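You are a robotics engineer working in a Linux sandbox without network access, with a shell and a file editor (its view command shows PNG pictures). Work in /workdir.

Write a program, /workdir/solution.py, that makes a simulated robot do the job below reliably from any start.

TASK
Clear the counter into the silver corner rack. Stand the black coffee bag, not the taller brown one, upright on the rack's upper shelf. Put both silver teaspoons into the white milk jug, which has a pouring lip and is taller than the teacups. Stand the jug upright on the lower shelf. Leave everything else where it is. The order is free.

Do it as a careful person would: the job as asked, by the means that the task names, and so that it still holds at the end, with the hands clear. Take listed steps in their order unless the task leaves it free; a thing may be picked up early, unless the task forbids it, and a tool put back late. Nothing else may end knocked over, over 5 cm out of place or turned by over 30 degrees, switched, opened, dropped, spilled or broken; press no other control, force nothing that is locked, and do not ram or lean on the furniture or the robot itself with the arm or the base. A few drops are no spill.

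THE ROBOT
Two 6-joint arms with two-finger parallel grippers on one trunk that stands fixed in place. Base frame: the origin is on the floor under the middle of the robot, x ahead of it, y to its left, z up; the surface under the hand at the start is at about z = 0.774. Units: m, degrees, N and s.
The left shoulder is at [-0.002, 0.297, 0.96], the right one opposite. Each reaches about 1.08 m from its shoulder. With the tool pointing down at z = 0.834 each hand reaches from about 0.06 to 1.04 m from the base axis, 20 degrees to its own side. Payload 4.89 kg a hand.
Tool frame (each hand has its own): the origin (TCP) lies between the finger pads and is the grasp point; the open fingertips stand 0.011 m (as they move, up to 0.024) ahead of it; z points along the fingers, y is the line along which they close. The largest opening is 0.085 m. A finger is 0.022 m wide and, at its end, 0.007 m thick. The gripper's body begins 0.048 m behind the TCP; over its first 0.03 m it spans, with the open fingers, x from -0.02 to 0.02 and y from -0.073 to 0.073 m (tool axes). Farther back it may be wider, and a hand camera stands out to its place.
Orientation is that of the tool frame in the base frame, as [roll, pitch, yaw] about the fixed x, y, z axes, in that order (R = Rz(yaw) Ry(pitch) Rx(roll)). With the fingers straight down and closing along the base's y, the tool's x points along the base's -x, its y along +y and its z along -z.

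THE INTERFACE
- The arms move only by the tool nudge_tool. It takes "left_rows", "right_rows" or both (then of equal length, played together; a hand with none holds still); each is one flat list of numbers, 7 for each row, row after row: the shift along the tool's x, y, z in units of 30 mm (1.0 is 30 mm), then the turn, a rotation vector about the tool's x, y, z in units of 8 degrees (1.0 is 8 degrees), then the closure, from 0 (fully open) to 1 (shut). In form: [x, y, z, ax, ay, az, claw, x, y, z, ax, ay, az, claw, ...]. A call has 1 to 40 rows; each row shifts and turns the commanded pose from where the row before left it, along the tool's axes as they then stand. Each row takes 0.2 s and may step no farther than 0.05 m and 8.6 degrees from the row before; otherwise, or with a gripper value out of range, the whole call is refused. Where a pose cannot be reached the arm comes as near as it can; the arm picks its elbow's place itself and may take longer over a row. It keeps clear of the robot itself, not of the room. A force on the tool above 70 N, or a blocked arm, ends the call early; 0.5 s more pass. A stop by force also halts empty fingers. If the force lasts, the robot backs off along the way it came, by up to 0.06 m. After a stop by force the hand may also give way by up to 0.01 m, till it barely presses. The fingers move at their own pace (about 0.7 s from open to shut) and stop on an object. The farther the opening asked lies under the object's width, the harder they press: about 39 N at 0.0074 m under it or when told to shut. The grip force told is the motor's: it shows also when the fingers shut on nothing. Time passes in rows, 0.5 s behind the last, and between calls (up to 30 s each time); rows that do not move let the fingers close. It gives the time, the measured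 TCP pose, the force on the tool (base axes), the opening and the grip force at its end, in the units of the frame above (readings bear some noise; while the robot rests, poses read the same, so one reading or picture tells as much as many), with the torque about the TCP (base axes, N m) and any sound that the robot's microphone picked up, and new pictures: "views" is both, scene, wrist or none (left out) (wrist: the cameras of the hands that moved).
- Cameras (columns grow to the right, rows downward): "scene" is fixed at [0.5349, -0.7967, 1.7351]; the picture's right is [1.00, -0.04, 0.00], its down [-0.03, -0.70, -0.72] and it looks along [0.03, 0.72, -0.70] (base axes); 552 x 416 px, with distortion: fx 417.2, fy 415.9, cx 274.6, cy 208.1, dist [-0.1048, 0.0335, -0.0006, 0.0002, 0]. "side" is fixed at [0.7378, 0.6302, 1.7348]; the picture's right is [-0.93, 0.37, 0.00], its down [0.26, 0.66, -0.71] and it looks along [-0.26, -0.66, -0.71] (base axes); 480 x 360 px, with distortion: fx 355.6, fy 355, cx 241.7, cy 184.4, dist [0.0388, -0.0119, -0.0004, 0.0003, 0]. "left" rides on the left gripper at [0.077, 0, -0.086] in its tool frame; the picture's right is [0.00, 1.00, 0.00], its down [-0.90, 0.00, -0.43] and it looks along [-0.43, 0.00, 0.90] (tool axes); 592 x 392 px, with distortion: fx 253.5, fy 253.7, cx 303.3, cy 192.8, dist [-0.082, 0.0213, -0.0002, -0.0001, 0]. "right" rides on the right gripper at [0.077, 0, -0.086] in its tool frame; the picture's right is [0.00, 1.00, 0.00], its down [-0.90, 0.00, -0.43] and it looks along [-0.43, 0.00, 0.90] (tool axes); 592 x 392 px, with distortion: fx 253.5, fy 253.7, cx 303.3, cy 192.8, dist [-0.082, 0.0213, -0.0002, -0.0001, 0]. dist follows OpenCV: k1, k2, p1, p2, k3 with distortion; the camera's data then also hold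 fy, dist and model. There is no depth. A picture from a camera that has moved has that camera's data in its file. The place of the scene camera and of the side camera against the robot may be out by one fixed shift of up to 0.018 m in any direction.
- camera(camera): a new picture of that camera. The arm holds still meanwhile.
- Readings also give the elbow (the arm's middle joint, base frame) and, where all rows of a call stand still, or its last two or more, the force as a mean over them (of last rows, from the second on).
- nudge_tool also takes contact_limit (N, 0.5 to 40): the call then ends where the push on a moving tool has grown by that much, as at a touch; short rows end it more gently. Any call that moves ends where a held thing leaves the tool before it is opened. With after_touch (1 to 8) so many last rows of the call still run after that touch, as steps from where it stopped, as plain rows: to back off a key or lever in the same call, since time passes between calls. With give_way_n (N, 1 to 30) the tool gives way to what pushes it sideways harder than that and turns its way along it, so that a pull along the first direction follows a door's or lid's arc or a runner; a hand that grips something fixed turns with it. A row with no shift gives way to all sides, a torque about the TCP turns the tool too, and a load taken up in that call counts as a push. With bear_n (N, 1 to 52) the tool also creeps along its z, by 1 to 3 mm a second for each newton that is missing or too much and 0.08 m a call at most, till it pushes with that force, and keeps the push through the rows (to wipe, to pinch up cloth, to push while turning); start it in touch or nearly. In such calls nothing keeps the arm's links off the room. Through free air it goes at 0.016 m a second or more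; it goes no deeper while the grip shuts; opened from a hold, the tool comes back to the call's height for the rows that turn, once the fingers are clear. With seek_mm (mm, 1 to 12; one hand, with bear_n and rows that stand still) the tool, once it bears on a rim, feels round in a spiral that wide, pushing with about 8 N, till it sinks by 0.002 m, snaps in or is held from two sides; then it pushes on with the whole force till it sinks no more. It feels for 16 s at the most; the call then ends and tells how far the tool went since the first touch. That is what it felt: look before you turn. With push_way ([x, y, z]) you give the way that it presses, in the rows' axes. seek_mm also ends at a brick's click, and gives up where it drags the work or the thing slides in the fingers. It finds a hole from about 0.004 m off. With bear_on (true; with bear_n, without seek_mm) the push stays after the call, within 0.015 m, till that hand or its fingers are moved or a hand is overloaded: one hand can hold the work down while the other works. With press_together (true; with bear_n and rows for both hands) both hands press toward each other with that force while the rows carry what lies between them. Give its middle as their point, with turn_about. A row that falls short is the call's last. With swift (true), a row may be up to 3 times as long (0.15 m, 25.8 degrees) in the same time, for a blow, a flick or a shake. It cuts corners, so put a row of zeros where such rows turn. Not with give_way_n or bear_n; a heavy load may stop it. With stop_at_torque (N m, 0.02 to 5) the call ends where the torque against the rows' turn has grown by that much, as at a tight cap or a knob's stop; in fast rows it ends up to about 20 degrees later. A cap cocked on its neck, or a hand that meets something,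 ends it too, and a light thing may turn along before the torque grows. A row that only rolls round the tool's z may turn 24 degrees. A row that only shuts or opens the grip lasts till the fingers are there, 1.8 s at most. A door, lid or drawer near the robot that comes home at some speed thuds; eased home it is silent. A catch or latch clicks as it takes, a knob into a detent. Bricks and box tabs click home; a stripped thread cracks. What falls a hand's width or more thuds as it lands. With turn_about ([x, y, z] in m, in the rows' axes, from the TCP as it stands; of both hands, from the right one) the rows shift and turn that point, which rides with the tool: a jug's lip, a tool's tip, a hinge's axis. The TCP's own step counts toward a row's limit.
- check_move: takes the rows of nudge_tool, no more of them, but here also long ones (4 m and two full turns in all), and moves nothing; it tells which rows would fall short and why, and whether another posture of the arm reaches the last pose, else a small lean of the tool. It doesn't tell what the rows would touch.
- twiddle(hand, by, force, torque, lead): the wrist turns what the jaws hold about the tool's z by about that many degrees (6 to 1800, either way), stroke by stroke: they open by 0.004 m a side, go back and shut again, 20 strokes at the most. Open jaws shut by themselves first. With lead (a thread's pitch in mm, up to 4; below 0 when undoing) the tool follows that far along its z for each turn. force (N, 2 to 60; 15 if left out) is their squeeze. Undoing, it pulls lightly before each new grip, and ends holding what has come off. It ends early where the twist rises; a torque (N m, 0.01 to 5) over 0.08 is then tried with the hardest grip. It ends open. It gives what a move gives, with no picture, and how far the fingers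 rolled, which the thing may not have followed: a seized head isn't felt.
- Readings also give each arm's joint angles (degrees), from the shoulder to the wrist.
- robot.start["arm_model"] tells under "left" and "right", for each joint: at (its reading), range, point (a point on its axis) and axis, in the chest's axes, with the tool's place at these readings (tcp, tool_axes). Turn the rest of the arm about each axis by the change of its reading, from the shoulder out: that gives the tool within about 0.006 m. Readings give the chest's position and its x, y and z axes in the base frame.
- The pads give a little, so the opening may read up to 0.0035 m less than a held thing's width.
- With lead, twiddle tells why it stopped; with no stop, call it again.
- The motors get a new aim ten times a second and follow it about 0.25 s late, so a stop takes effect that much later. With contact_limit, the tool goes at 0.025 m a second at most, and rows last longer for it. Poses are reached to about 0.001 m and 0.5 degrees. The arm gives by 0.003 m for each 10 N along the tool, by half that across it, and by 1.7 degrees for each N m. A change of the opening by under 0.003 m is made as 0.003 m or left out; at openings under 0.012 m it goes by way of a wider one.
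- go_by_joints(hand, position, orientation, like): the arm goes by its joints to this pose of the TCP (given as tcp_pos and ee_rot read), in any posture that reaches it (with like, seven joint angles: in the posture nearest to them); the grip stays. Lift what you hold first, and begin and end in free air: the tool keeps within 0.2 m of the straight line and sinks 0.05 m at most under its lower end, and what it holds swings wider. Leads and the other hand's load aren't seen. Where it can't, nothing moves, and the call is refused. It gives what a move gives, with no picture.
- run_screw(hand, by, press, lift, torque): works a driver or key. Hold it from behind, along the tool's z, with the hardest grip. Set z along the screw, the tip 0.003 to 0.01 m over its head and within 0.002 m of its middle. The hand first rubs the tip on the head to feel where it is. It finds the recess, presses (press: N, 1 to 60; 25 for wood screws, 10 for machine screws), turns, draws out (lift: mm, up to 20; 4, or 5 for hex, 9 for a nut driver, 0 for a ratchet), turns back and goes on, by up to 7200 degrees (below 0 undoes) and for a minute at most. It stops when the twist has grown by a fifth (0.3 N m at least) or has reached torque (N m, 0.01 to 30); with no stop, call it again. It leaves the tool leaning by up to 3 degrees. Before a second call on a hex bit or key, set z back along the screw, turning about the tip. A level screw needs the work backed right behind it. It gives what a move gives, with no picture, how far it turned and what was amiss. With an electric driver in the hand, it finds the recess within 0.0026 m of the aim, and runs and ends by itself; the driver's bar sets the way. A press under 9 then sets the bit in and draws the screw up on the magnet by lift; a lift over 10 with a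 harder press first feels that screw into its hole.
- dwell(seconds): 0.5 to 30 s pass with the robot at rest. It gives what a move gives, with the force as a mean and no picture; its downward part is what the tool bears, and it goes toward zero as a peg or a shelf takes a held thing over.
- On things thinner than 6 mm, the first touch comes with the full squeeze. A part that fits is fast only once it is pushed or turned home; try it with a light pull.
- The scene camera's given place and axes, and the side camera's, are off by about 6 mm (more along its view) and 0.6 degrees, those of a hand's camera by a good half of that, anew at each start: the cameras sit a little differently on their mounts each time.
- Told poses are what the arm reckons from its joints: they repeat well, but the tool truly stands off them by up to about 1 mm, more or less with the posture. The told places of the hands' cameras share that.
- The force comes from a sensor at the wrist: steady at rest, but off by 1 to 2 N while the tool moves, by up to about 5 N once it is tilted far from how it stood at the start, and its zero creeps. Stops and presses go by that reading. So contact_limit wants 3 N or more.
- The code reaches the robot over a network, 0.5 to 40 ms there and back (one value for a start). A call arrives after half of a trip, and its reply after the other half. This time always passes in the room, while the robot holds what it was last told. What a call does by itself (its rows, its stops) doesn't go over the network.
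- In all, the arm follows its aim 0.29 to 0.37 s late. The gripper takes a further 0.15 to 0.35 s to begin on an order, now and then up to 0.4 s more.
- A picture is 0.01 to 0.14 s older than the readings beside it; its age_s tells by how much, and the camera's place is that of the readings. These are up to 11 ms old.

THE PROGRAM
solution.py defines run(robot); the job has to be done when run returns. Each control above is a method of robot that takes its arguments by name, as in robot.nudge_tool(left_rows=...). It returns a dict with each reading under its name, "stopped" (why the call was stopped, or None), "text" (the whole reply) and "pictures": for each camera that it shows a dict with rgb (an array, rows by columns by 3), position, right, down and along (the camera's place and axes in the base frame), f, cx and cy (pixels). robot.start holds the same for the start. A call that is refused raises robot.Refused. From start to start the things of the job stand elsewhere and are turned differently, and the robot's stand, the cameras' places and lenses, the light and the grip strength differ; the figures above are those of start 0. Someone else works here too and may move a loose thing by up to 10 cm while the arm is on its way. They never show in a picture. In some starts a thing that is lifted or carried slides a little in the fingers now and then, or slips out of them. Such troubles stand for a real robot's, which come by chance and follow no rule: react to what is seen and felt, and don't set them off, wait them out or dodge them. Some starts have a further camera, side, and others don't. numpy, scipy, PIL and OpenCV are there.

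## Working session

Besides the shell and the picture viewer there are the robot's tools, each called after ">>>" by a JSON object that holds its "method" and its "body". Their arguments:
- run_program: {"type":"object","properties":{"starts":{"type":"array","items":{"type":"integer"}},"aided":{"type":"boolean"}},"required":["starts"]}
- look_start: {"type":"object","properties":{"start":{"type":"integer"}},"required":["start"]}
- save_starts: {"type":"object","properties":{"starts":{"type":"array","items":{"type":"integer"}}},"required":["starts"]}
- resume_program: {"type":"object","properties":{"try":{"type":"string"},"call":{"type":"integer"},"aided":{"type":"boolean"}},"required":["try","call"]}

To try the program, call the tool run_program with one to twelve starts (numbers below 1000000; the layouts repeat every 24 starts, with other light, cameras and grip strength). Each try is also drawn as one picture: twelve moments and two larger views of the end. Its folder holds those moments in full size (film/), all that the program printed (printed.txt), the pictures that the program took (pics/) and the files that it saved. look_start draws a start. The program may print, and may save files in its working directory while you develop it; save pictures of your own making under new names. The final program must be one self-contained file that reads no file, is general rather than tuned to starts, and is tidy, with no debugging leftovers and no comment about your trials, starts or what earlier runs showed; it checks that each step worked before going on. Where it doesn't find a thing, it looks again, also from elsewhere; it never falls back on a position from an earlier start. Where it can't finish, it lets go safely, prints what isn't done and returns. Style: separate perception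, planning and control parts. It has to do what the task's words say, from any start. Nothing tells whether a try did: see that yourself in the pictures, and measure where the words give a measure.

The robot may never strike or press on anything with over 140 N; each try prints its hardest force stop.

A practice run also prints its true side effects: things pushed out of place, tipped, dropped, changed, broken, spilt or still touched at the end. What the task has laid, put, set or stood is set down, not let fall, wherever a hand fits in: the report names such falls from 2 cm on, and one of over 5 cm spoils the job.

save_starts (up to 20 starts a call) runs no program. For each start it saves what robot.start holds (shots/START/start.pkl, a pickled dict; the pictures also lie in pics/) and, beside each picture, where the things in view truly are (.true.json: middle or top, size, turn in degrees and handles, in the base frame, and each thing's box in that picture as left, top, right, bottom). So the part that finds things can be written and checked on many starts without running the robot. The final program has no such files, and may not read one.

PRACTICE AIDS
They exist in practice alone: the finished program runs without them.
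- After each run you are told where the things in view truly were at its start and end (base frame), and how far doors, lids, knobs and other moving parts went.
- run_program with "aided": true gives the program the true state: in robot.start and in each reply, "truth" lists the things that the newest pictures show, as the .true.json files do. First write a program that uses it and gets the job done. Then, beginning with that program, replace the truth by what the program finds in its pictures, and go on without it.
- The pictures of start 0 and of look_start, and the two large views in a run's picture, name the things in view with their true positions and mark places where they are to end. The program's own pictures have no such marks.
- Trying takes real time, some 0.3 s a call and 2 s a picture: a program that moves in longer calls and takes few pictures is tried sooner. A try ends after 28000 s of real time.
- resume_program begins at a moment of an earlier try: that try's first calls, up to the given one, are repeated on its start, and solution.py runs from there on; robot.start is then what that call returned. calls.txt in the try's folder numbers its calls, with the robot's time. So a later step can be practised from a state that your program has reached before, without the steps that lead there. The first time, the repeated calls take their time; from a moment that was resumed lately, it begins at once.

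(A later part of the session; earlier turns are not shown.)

```bash
cd /workdir; ls dev dev/parts; wc -l dev/parts/*; cat dev/x6.py
```

```text
dev:
aid1.py
base0.py
br.sh
build.sh
cam0.py
common.py
corr003.npy
dv.py
e1.py
e2.py
e3.py
e4.py
e5.py
e6.py
ed.py
ex1.py
ex2.py
fake.py
lib.py
parts
parts_v1
parts_v2
ps.py
rp.py
sheet.py
sl.py
t1.py
t10.py
t11.py
t12.py
t13.py
t14.py
t15.py
t16.py
t17.py
t18.py
t19.py
t2.py
t20.py
t21.py
t22.py
t3.py
t30.py
t31.py
t32.py
t33.py
t34.py
t35.py
t36.py
t37.py
t4.py
t40.py
t41.py
t42.py
t43.py
t44.py
t45.py
t46.py
t47.py
t47b.py
t48.py
t49.py
t5.py
t50.py
t51.py
t6.py
t7.py
t8.py
t9.py
tr.sh
tracing.py
up.py
x1.py
x2.py
x3.py
x3h.py
x4.py
x5.py
x6.py

dev/parts:
10_geometry.py
20_shapes.py
25_robot.py
30_pictures.py
32_cameras.py
34_things.py
36_room.py
50_space.py
55_transfers.py
70_control.py
80_job.py
   134 dev/parts/10_geometry.py
   158 dev/parts/20_shapes.py
   118 dev/parts/25_robot.py
   199 dev/parts/30_pictures.py
   108 dev/parts/32_cameras.py
   284 dev/parts/34_things.py
   133 dev/parts/36_room.py
   230 dev/parts/50_space.py
   303 dev/parts/55_transfers.py
   110 dev/parts/70_control.py
   629 dev/parts/80_job.py
  2406 total

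def _run(robot):
    W=Workplace(robot); a=W.arms['right']; H=a.pose; R=turn('z',bearing(H[:3,2]))[:3,:3]
    def look(n):
        W.eyes.shoot(W.arms['left']); T=_S['truth']; b=[t for t in T if t['name']=='coffee bag' and 'size' not in t][0]
        _say(n,np.round((a.pose-H)[:3,3]@R*1e3),'bag',np.round((b['centre']-H[:3,3])@R*1e3),[t['yaw'] for t in T if 'upper' in t['name']][:1],a.reading['right_ft_force'])
    look('held'); a.set_opening(.085); look('open')
    for k,(back,up) in enumerate(((.02,.0),(.04,.0),(.06,0.),(.09,0))):
        a.move(shift(*-back*R[:,0]+up*UP)@H); look(k)
```

```bash
cd /workdir; cat dev/parts/80_job.py
```

```text
# =============================================================================
# The job: moving about and looking
# =============================================================================

# Places (x, y, z) and attitudes (yaw, lean) from which the right hand looks over the counter; the left mirrors them.
SURVEY = [(0.33, -0.20, 1.12, 0, 0), (0.56, -0.18, 1.18, 20, 4), (0.46, -0.08, 1.22, 25, 40), (0.68, -0.40, 1.24, 0, 28)]
SURVEY_SHIFTS = [shift(), shift(0.03, -0.12, -0.02), shift(0.05, 0.08, 0.05)]


class Workplace:
    """The two arms, their cameras, and what they have found out about the room."""

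    def __init__(self, robot):
        self.arms = {hand: Arm(robot, hand) for hand in HANDS}
        self.eyes = Eyes(robot, self.arms)
        self.found = Inventory()
        self.scene = Scene()
        self.survey_shifts = itertools.cycle(SURVEY_SHIFTS)

    def other(self, arm):
        return next(other for other in self.arms.values() if other is not arm)

    def space(self, arm, other_postures=None):
        """The arm's free space, with the other arm where it is or in all of the given postures."""
        other = self.other(arm)
        return Space(self.scene, arm.kinematics, Sweep(other.kinematics, other.joints if other_postures is None else other_postures))

    def travel(self, arm, posture):
        """Bring an empty hand to a posture; tells whether there was a way."""
        if np.abs(arm.joints - posture).max() < 1.0:
            return True
        legs = plan_travel(self.space(arm), arm.joints, posture, max(arm.opening, arm.asked_opening))
        if legs:
            arm.follow(legs, BRISK)
        return bool(legs)

    def park(self, *arms):
        for arm in [arm for arm in arms if not self.travel(arm, arm.home)]:
            if not self.travel(arm, arm.home):
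                raise Trouble(f"the {arm.hand} arm finds no way back")

    def post(self, arms, sight, other_postures=None):
        """Bring one of the arms to where its camera has that sight; gives the arm, or None."""
        options = [(cost, arm, posture) for arm in arms
                   for cost, posture in plan_viewpoints(self.space(arm, other_postures), arm.joints, MAX_OPENING, sight)]
        for _, arm, posture in sorted(options, key=lambda option: option[0]):
            if self.travel(arm, posture):
                if arm.asked_opening < MAX_OPENING:
                    arm.set_opening(MAX_OPENING)
                return arm
        return None

    def look_round(self, arms, sight, count):
        """Views of a sight from several directions."""
        views = []
        for _ in range(count):
            arm = self.post(arms, replace(sight, shunned=[view.eye for view in views]))
            if arm:
                views.append(self.eyes.look(arm))
        return views

    def survey(self, arms):
        """Shots of the whole counter from high above it, from other places each time."""
        offset, shots = next(self.survey_shifts), []
        self.park(*arms)
        for arm in arms:
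            arm.set_opening(MAX_OPENING)
            shots.append(self.eyes.shoot(arm))
            for x, y, z, yaw, lean in SURVEY:
                pose = arm.own(offset @ shift(x, y, z) @ turn("z", yaw) @ turn("y", -lean) @ TOOL_DOWN)
                if self.travel(arm, arm.kinematics.inverse(pose)):
                    shots.append(self.eyes.shoot(arm))
            self.park(arm)
        return shots

    def explore(self):
        """Find the things of the job and all that stands round them."""
        arms = list(self.arms.values())
        shots = [self.eyes.shoot(arm) for arm in arms]
        for _ in SURVEY_SHIFTS:
            shots += self.survey(arms)
            self.eyes.calibrate(shots)
            views = [self.eyes.view(shot) for shot in shots]
            self.found = take_inventory(views)
            if self.found.complete:
                break
        if not self.found.rack:
            raise Trouble("the rack was not found")
        rack, views = self.found.rack.pose, past(views, self.found.things, 7)
        self.scene = Scene(rack[2, 3], find_wall(views, rack), self.found.things, *map_clutter(views, self.found))

    def check_rack(self):
        """The rack stands loose, so its pose is taken anew."""
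        rack = self.found.rack
        marks = apply(rack.pose, np.c_[FLOWERS, np.full(len(FLOWERS), 0.03)])
        pose = find_rack(self.look_round(list(self.arms.values()), Sight(marks, 0.45, 45), 3))
        if pose is not None and abs(pose[2, 3] - self.scene.counter) < 0.005:
            rack.pose = shift(z=self.scene.counter - pose[2, 3]) @ pose


# =============================================================================
# The job: one thing from the counter to its goal
# =============================================================================

ASKEW = 15.0    # the tilt from which a thing no longer counts as upright


class Handling:
    """Takes a thing to its goal, by way of a new grip where needed, and sets right what goes wrong.

    Subclasses tell how their thing is found (find, track), gripped (possible_grips), and where it goes (goal, arrived).
    """
    TRIES = 14
    LEVEL = True          # it has to stay upright
    WATCHED = False       # the hand that takes it is too close to see it, so the other one looks on
    HOVER = 0.0           # how far over the grip the hand stops on its way in
    TOLERANCE = 0.012     # how far off it may seem to be without having moved
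    SHAPE: Shape
    LOOK: tuple           # the distance and slant from which it shows well
    LEAST_MATCH: float
    WIDTHS: tuple         # the openings that show that it is held
    PLAY: tuple           # how far it is likely to shift and turn in the fingers, in tool axes

    def __init__(self, place, thing):
        self.place, self.thing = place, thing
        self.arm = self.watcher = self.stopovers = None
        self.hold = None      # the tool's pose in the thing's frame while it is held
        self.way_out = []     # the poses through which the hand came in
        self.lost = False
        self.leeway = 0.0     # how close it has had to come to the clutter
        self.tried = []       # the poses in which it would not be set down
        self.grips, self.choice = self.possible_grips(), None

    def run(self):
        trouble, troubles = None, []
        for _ in range(self.TRIES):
            try:
                if trouble:
                    self.recover()
                trouble = None
                if self.advance():
                    return
            except Trouble as error:
                trouble = str(error)
                print(f"{self.thing.shape.name}: {trouble}")
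                troubles.append(trouble)
                if troubles.count(trouble) == 4:
                    break
        self.abandon()
        raise Trouble(trouble or "it took too many tries")

    def advance(self):
        """Make the next move; tells whether the thing is at its goal instead."""
        if self.lost:
            self.relocate(self.free_arms)
        if self.hold is None:
            if self.arrived():
                return True
            if not self.choose_grip():
                return False
            self.take()
        self.put()
        return False

    # --- what is known of the thing

    @property
    def grip(self):
        grip = self.grips[[self.choice]]
        return grip if self.hold is None else grip.slid_to(self.hold)

    @property
    def free_arms(self):
        return [arm for arm in self.place.arms.values() if arm is not self.arm or self.hold is None]

    @property
    def others(self):
        return self.place.scene.without(self.thing)

    def sight(self, *poses):
        return Sight(np.vstack([apply(pose, np.outer((0.6, 1.4), self.thing.shape.middle)) for pose in poses]),
                     *self.LOOK, subjects=(self.thing,))

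    def views(self, *arms):
        arms = arms or ([self.watcher] if self.WATCHED else [self.arm, self.watcher])
        return unhidden([self.place.eyes.look(arm) for arm in arms if arm], self.others.things, self.thing.middle)

    def confirm(self, *arms, tolerance=None):
        """Look whether the thing stands where it is thought to; gives its pose as seen."""
        fit = self.track(self.views(*arms))
        if fit.seen < 0.3:
            return self.thing.pose
        if fit.match < self.LEAST_MATCH or gap(fit.pose, self.thing.pose)[0] > (tolerance or self.TOLERANCE):
            raise Trouble("it is not where it was expected")
        return fit.pose

    def relocate(self, arms):
        """Look for the thing round its last place, and then all over the counter."""
        place, others = self.place, self.others.things
        x, y, _ = self.thing.middle
        middle = np.array([x, y, self.surface_under(x, y)])
        marks = middle + self.thing.shape.middle + ring(0.06, 0.0, 4)
        somewhere = Thing(Shape("search area", loft([ring(0.14, 0.0), ring(0.14, 2 * self.thing.shape.middle[2])])), shift(*middle))
        place.scene.things.append(somewhere)
        try:
            views = place.look_round(arms, Sight(marks, self.LOOK[0] + 0.1, 35, (self.thing, somewhere)), 3)
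        finally:
            place.scene.things.remove(somewhere)
        fits = self.find_nearby(unhidden(views, others, marks.mean(0)), search_area(middle, (0.2, 0.2)))
        if not fits:
            views = [place.eyes.view(shot) for shot in place.survey(arms)]
            fits = self.find(past(views, others), whole_counter(place.scene.counter))
        if not fits:
            return self.missing()
        self.thing.pose, self.lost = fits[0].pose, False

    def find_nearby(self, views, area):
        return self.find(views, area)

    def surface_under(self, x, y):
        return self.place.scene.counter

    def missing(self):
        raise Trouble("it is nowhere to be seen")

    def secure(self):
        """Make sure of the grip; tells whether the thing is held."""
        return self.WIDTHS[0] < self.arm.opening < self.WIDTHS[1]

    def check_hold(self):
        self.thing.pose = self.arm.pose @ inv(self.hold)
        if not self.secure():
            raise Trouble("it is not between the fingers")

    def fit_in_hand(self, views):
        return fit_held(views, self.SHAPE, self.arm.pose, self.grips.poses[self.choice], self.PLAY)

    def measure_hold(self):
        """Take in how the thing has slid or turned in the fingers; if by much, its way has to be planned anew."""
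        fit, planned = self.fit_in_hand(self.views()), self.hold
        if fit.seen > 0.4 and fit.match > 0.22:
            self.hold = inv(fit.pose) @ self.arm.pose
        distance, angle = gap(planned, self.hold)
        if distance > 0.016 or angle > 2.2 * self.PLAY[4]:
            raise Trouble("it has slid in the fingers")

    # --- planning

    def space(self, arm):
        """The arm's free space without the thing, with the other arm out of the way."""
        return replace(self.place.space(arm, self.place.other(arm).home), scene=replace(self.others, leeway=self.leeway))

    def problem(self):
        """What a transfer is planned from: the arms' spaces, the grips, the source and the goal."""
        return {hand: self.space(arm) for hand, arm in self.place.arms.items()}, self.grips, on_counter(self.thing.pose), self.goal()

    def choose_grip(self):
        """Settle on a hand and a grip; tells whether the thing is ready to be taken."""
        problem = self.problem()
        transfer = plan_transfer(*problem)
        if transfer.cost > 10:
            detour = plan_detour(*problem)
            transfer = detour if detour.cost + 4 < transfer.cost else transfer
        self.adopt(transfer)
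        return True

    def adopt(self, transfer):
        if transfer.hand is None:
            self.leeway += 0.007
            raise Trouble("neither hand can get at it")
        self.arm, self.choice, self.stopovers = self.place.arms[transfer.hand], transfer.grip, transfer.stopovers
        self.grips.costs[self.choice] += 0.5    # so that other grips get their turn if this one keeps failing

    def choose_place(self, start):
        places = self.goal() if self.stopovers is None else self.stopovers
        costs = leaving(self.space(self.arm), self.grip, places)[:, 0]
        costs += [5 * sum(gap(pose, tried)[1] < 25 for tried in self.tried) for pose in places.poses]
        space = Handling.space(self, self.arm)
        load = apply(inv(self.hold), self.thing.shape.skin[::len(self.thing.shape.skin) // 200 + 1])
        delivery = plan_delivery(space, start, self.grip, places, costs, load, self.LEVEL and tilt(start @ inv(self.hold)) < ASKEW)
        if delivery is None:
            self.grips.costs[self.choice] += 10
            self.divert()
            if self.thing.pose[2, 3] < self.place.scene.counter + 0.005:
                self.let_go()
            raise Trouble("there is no way to its place")
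        return delivery

    def divert(self):
        """Have the held thing put down on the counter instead."""
        self.stopovers = stopovers(self.others, self.thing.middle)

    # --- acting

    def post_watcher(self, sight, path):
        """Bring the other hand to where it sees the sight, clear of this hand's path of poses."""
        other, postures = self.place.other(self.arm), self.arm.kinematics.inverse(np.array(path))
        sight = replace(sight, screen=self.place.space(other, postures[-1]).other)
        self.watcher = self.place.post([other], sight, postures)
        if not self.watcher:
            self.place.park(other)

    def approach(self, path, opening):
        """Bring the hand to where its path to the thing begins; gives the thing's pose as seen then."""
        self.watcher = None
        self.place.park(self.place.other(self.arm))
        if self.WATCHED:
            self.post_watcher(self.sight(self.thing.pose), [self.arm.pose, *path])
            self.confirm()
        self.arm.set_opening(opening)
        if not self.place.travel(self.arm, self.arm.kinematics.inverse(path[0])):
            raise Trouble("there is no way to it")
        return self.confirm()

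    def take(self):
        arm, grip, thing = self.arm, self.grip, self.thing
        seen = self.approach(thing.pose @ grip.entries[0], grip.opening)
        if not self.WATCHED:
            thing.pose = seen
        for entry in grip.entries[0, 1:]:
            self.way_out.append(arm.pose)
            arm.move(shift(z=self.HOVER) @ thing.pose @ entry, guard=GENTLE_TOUCH if self.leeway else FIRM_TOUCH)
            self.confirm()
        self.shut()
        self.hold = grip.poses[0]
        if not self.secure():
            raise Trouble("the fingers missed it")
        self.way_out = [shift(z=height) @ thing.pose @ self.hold for height in (LIFT, 0.003)]

    def shut(self):
        self.arm.set_opening(0.0)

    def back_out(self):
        poses, self.way_out = self.way_out[::-1], []
        if poses:
            self.arm.move(*poses)

    def put(self):
        arm = self.arm
        spot, legs = self.choose_place(self.way_out[0] if self.way_out else arm.pose)
        pose, way = spot.poses[0], spot.ways[0]
        path = [arm.pose, *np.concatenate(legs)[::6], *pose @ self.grip.exits[0], *(shift(*step) @ pose @ self.hold for step in way)]
        self.post_watcher(self.sight(pose, shift(*way[-1]) @ pose), path)
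        self.back_out()
        self.check_hold()
        arm.follow(legs, STEADY)
        self.check_hold()
        self.look_ahead()
        self.way_out = [arm.pose]
        self.tried.append(pose)
        self.set_down(pose, way)
        self.thing.pose = self.tried.pop()
        self.let_go()
        self.inspect()

    def look_ahead(self):
        self.measure_hold()

    def set_down(self, pose, way):
        goal = pose @ self.hold
        for step in [*way[:0:-1], 0.012 * UP]:
            self.arm.move(shift(*step) @ goal, guard=GENTLE_TOUCH)
            self.way_out.append(self.arm.pose)
        if not self.arm.feel(shift(z=-0.018) @ goal):
            raise Trouble("nothing bears it there")
        self.check_hold()

    def let_go(self):
        """Open the fingers and draw them back as far as there is room."""
        arm, grip = self.arm, self.grip
        self.hold, self.way_out = None, []
        arm.set_opening(grip.opening)
        poses = arm.pose @ inv(grip.poses[0]) @ grip.exits[0]
        room = self.space(arm).room(arm.kinematics.inverse(poses), arm.opening)
        arm.move(*poses[np.logical_and.accumulate(room >= min(room[0], 0.0))])

    def inspect(self):
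        self.thing.pose = self.confirm(tolerance=0.03)

    def recover(self):
        if self.hold is not None:
            self.thing.pose = self.arm.pose @ inv(self.hold)
            if not self.secure():
                self.let_go()
        self.lost = self.hold is None
        self.back_out()

    def abandon(self):
        """Put down whatever is still held."""
        with contextlib.suppress(Trouble):
            self.recover()
            if self.hold is not None:
                self.divert()
                self.put()
        if self.hold is not None:
            self.arm.feel(shift(z=self.place.scene.counter - self.arm.pose[2, 3]) @ self.arm.pose, speed=CAREFUL)
            self.let_go()


class ShelfHandling(Handling):
    """For a thing that is to stand on one of the rack's shelves."""
    SHELF: str

    def goal(self):
        return fitting_places(self.others, self.thing.shape, on_shelf(self.place.found.rack.pose, self.SHELF))

    def surface_under(self, x, y):
        rack = self.place.found.rack.pose
        from_corner = apply(inv(rack), (x, y, 0.0))[:2] - RACK_CORNER
        return rack[2, 3] + SHELF_HEIGHTS[self.SHELF] * (from_corner.max() < 0 and norm(from_corner) < RACK_RADIUS)

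    def arrived(self):
        return self.surface_under(*self.thing.middle[:2]) > self.place.scene.counter + 0.005 and tilt(self.thing.pose) < ASKEW


class BagHandling(ShelfHandling):
    SHAPE, SHELF, WATCHED, TOLERANCE = BAG, "upper", True, 0.02
    LOOK, LEAST_MATCH, PLAY = (0.42, 60), 0.2, (0.005, 0.002, 0.005, 3.0, 6.0, 3.0)

    def find(self, views, area):
        return [track_bag(views, fit.pose) for fit in find_bags(views, area)]

    def track(self, views):
        return track_bag(views, self.thing.pose)

    def possible_grips(self):
        return bag_grips()

    def sight(self, *poses):
        """The bag is best seen from its broad sides."""
        sight = super().sight(*poses)
        return replace(sight, shunned=sight.marks.mean(0) + np.outer((1, -1), poses[0][:3, 0]) + 0.5 * UP)

    def choose_grip(self):
        """Where its sides are hard to get at, the bag is first turned on the counter."""
        problem = self.problem()
        transfer = plan_transfer(*problem)
        push = plan_push(*problem) if transfer.cost > 6 else None
        if push and push.cost + 3 < transfer.cost:
            self.push_round(push)
            return False
        self.adopt(transfer)
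        return True

    def push_round(self, push):
        self.arm = self.place.arms[push.hand]
        self.approach(push.path, 0.0)
        self.way_out = [push.path[0]]
        self.arm.move(*push.path)
        self.thing.pose, self.lost, self.way_out = push.result, True, []

    def shut(self):
        self.arm.set_opening(self.grip.width)

    def secure(self):
        """The soft bag is squeezed no farther than it takes to hold it: a finger that sinks in catches on it."""
        arm = self.arm
        arm.rest()
        while arm.squeeze < 2.8 and arm.asked_opening > 0.016:
            arm.set_opening(arm.asked_opening - 0.005)
            arm.rest()
        return arm.squeeze > 1.0


class JugHandling(ShelfHandling):
    SHAPE, SHELF = JUG, "lower"
    LOOK, LEAST_MATCH, WIDTHS, PLAY = (0.32, 55), 0.2, (0.05, 0.08), (0.003, 0.001, 0.003, 1.0, 4.0, 1.0)
    fallen = False

    def find(self, views, area):
        return find_jugs(views, area)

    def find_nearby(self, views, area):
        clutter = self.place.scene.clutter
        return self.find(views, area) or [fit for fit in find_fallen_jugs(views, area) if clutter(apply(fit.pose, JUG.middle)) > 0.01]

    def track(self, views):
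        return track_jug(views, self.thing.pose)

    def possible_grips(self):
        return jug_grips()

    def run(self):
        self.place.check_rack()
        super().run()

    def goal(self):
        return stopovers(self.others, self.thing.middle) if self.fallen else super().goal()

    def choose_grip(self):
        """A jug that has fallen over is stood up on the counter, and gets back the spoons that it has lost."""
        had_fallen, self.fallen = self.fallen, tilt(self.thing.pose) > ASKEW
        if had_fallen and not self.fallen:
            self.refill()
        return super().choose_grip()

    def refill(self):
        place, in_jug = self.place, self.place.found.in_jug
        views = [place.eyes.view(shot) for shot in place.survey(self.free_arms)]
        fits = find_spoons(past(views, place.scene.things), whole_counter(place.scene.counter))[:len(in_jug)]
        in_jug[:] = [inv(self.thing.pose) @ find_handle(views, self.thing.pose).pose] * (len(in_jug) - len(fits))
        spoons = [Thing(SPOON, fit.pose) for fit in fits]
        place.scene.things += spoons
        for spoon in spoons:
            SpoonHandling(place, spoon).run()


class SpoonHandling(Handling):
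    SHAPE, LEVEL, HOVER = SPOON, False, 0.005
    LOOK, LEAST_MATCH, WIDTHS, PLAY = (0.3, 55), 0.4, (0.0012, 0.011), (0.004, 0.001, 0.002, 2.0, 5.0, 1.5)

    def __init__(self, place, thing):
        super().__init__(place, thing)
        self.jug = place.found.jug

    @property
    def fellows(self):
        """The spoons that are in the jug already."""
        return [Thing(SPOON, self.jug.pose @ pose) for pose in self.place.found.in_jug]

    def find(self, views, area):
        return find_spoons(views, area)

    def track(self, views):
        return track_spoon(views, self.thing.pose)

    def fit_in_hand(self, views):
        if self.arm.opening > 0.0045:
            return super().fit_in_hand(views)
        return fit_flat_spoon(views, self.arm.pose, self.grips.poses[self.choice], self.PLAY)

    def possible_grips(self):
        return spoon_grips()

    def goal(self):
        return in_jug(self.jug.pose, *(apply(spoon.pose, SPOON_END) for spoon in self.fellows))

    def arrived(self):
        return self.thing not in self.place.scene.things

    def space(self, arm):
        """The fingers go down to just over the jug's rim."""
        return super().space(arm).replacing(self.jug, Thing(RIMLESS_JUG, self.jug.pose), *self.fellows)

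    def sight(self, *poses):
        if self.stopovers is not None:
            return super().sight(*poses)
        return Sight(apply(self.jug.pose, np.outer((0.02, 0.09, 0.15), UP)), *self.LOOK, subjects=(self.thing, self.jug))

    def shut(self):
        """The fingertips feel for the counter, so that they get under the stem's edges."""
        self.arm.feel(shift(z=-2 * self.HOVER) @ self.arm.pose)
        self.arm.move(shift(z=0.0005) @ self.arm.pose)
        super().shut()

    def confirm_jug(self):
        """Look whether the jug is still in its place, and find it if not."""
        jug = JugHandling(self.place, self.jug)
        try:
            jug.confirm(self.watcher, tolerance=0.006)
        except Trouble:
            self.back_out()
            jug.relocate(self.free_arms)
            raise Trouble("the jug has moved") from None

    def look_ahead(self):
        if self.stopovers is None:
            self.confirm_jug()
        super().look_ahead()

    def set_down(self, pose, way):
        if self.stopovers is not None:
            return super().set_down(pose, way)
        goal = pose @ self.hold
        self.arm.move(shift(*way[-1]) @ goal)
        for height in (0.06, 0.012):
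            left = self.arm.pose[2, 3] - goal[2, 3]
            if left > height:
                self.arm.feel(*(shift(*step) @ goal for step in way[::-1] if step[2] < left - 0.005), speed=CAREFUL)
        self.check_hold()
        if self.arm.pose[2, 3] - goal[2, 3] > 0.035:
            raise Trouble("it does not go in")
        self.confirm_jug()

    def inspect(self):
        if self.stopovers is not None:
            return super().inspect()
        self.settle([self.place.eyes.look(arm) for arm in (self.arm, self.watcher) if arm])

    def missing(self):
        """A spoon that was lost over the jug and is not on the counter has gone in."""
        if norm((self.thing.middle - self.jug.middle)[:2]) > 0.06:
            super().missing()
        self.stopovers = None
        self.settle(self.place.look_round(self.free_arms, self.sight(), 2))

    def settle(self, views):
        """Look for the handle over the rim; from then on the spoon is a part of the jug."""
        fit = find_handle(views, self.jug.pose)
        if fit.match < 0.3:
            raise Trouble("it does not show in the jug")
        self.place.found.in_jug.append(inv(self.jug.pose) @ fit.pose)
        self.place.scene.things.remove(self.thing)
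        self.jug.shape, self.lost = FULL_JUG, False


def run(robot):
    place = Workplace(robot)
    try:
        place.explore()
    except Trouble as trouble:
        print(f"Nothing is done: {trouble}.")
        return
    found = place.found
    first, second, *_ = [*found.spoons, None, None] if found.jug else [None, None]
    for aim, handling, thing in (("the black coffee bag on the upper shelf", BagHandling, found.bag),
                                 ("the first teaspoon in the jug", SpoonHandling, first),
                                 ("the second teaspoon in the jug", SpoonHandling, second),
                                 ("the jug on the lower shelf", JugHandling, found.jug)):
        try:
            if not thing:
                raise Trouble("not found")
            handling(place, thing).run()
            print(f"Done: {aim}.")
        except Trouble as trouble:
            print(f"Not done: {aim} ({trouble}).")
    with contextlib.suppress(Trouble):
        place.park(*place.arms.values())
```

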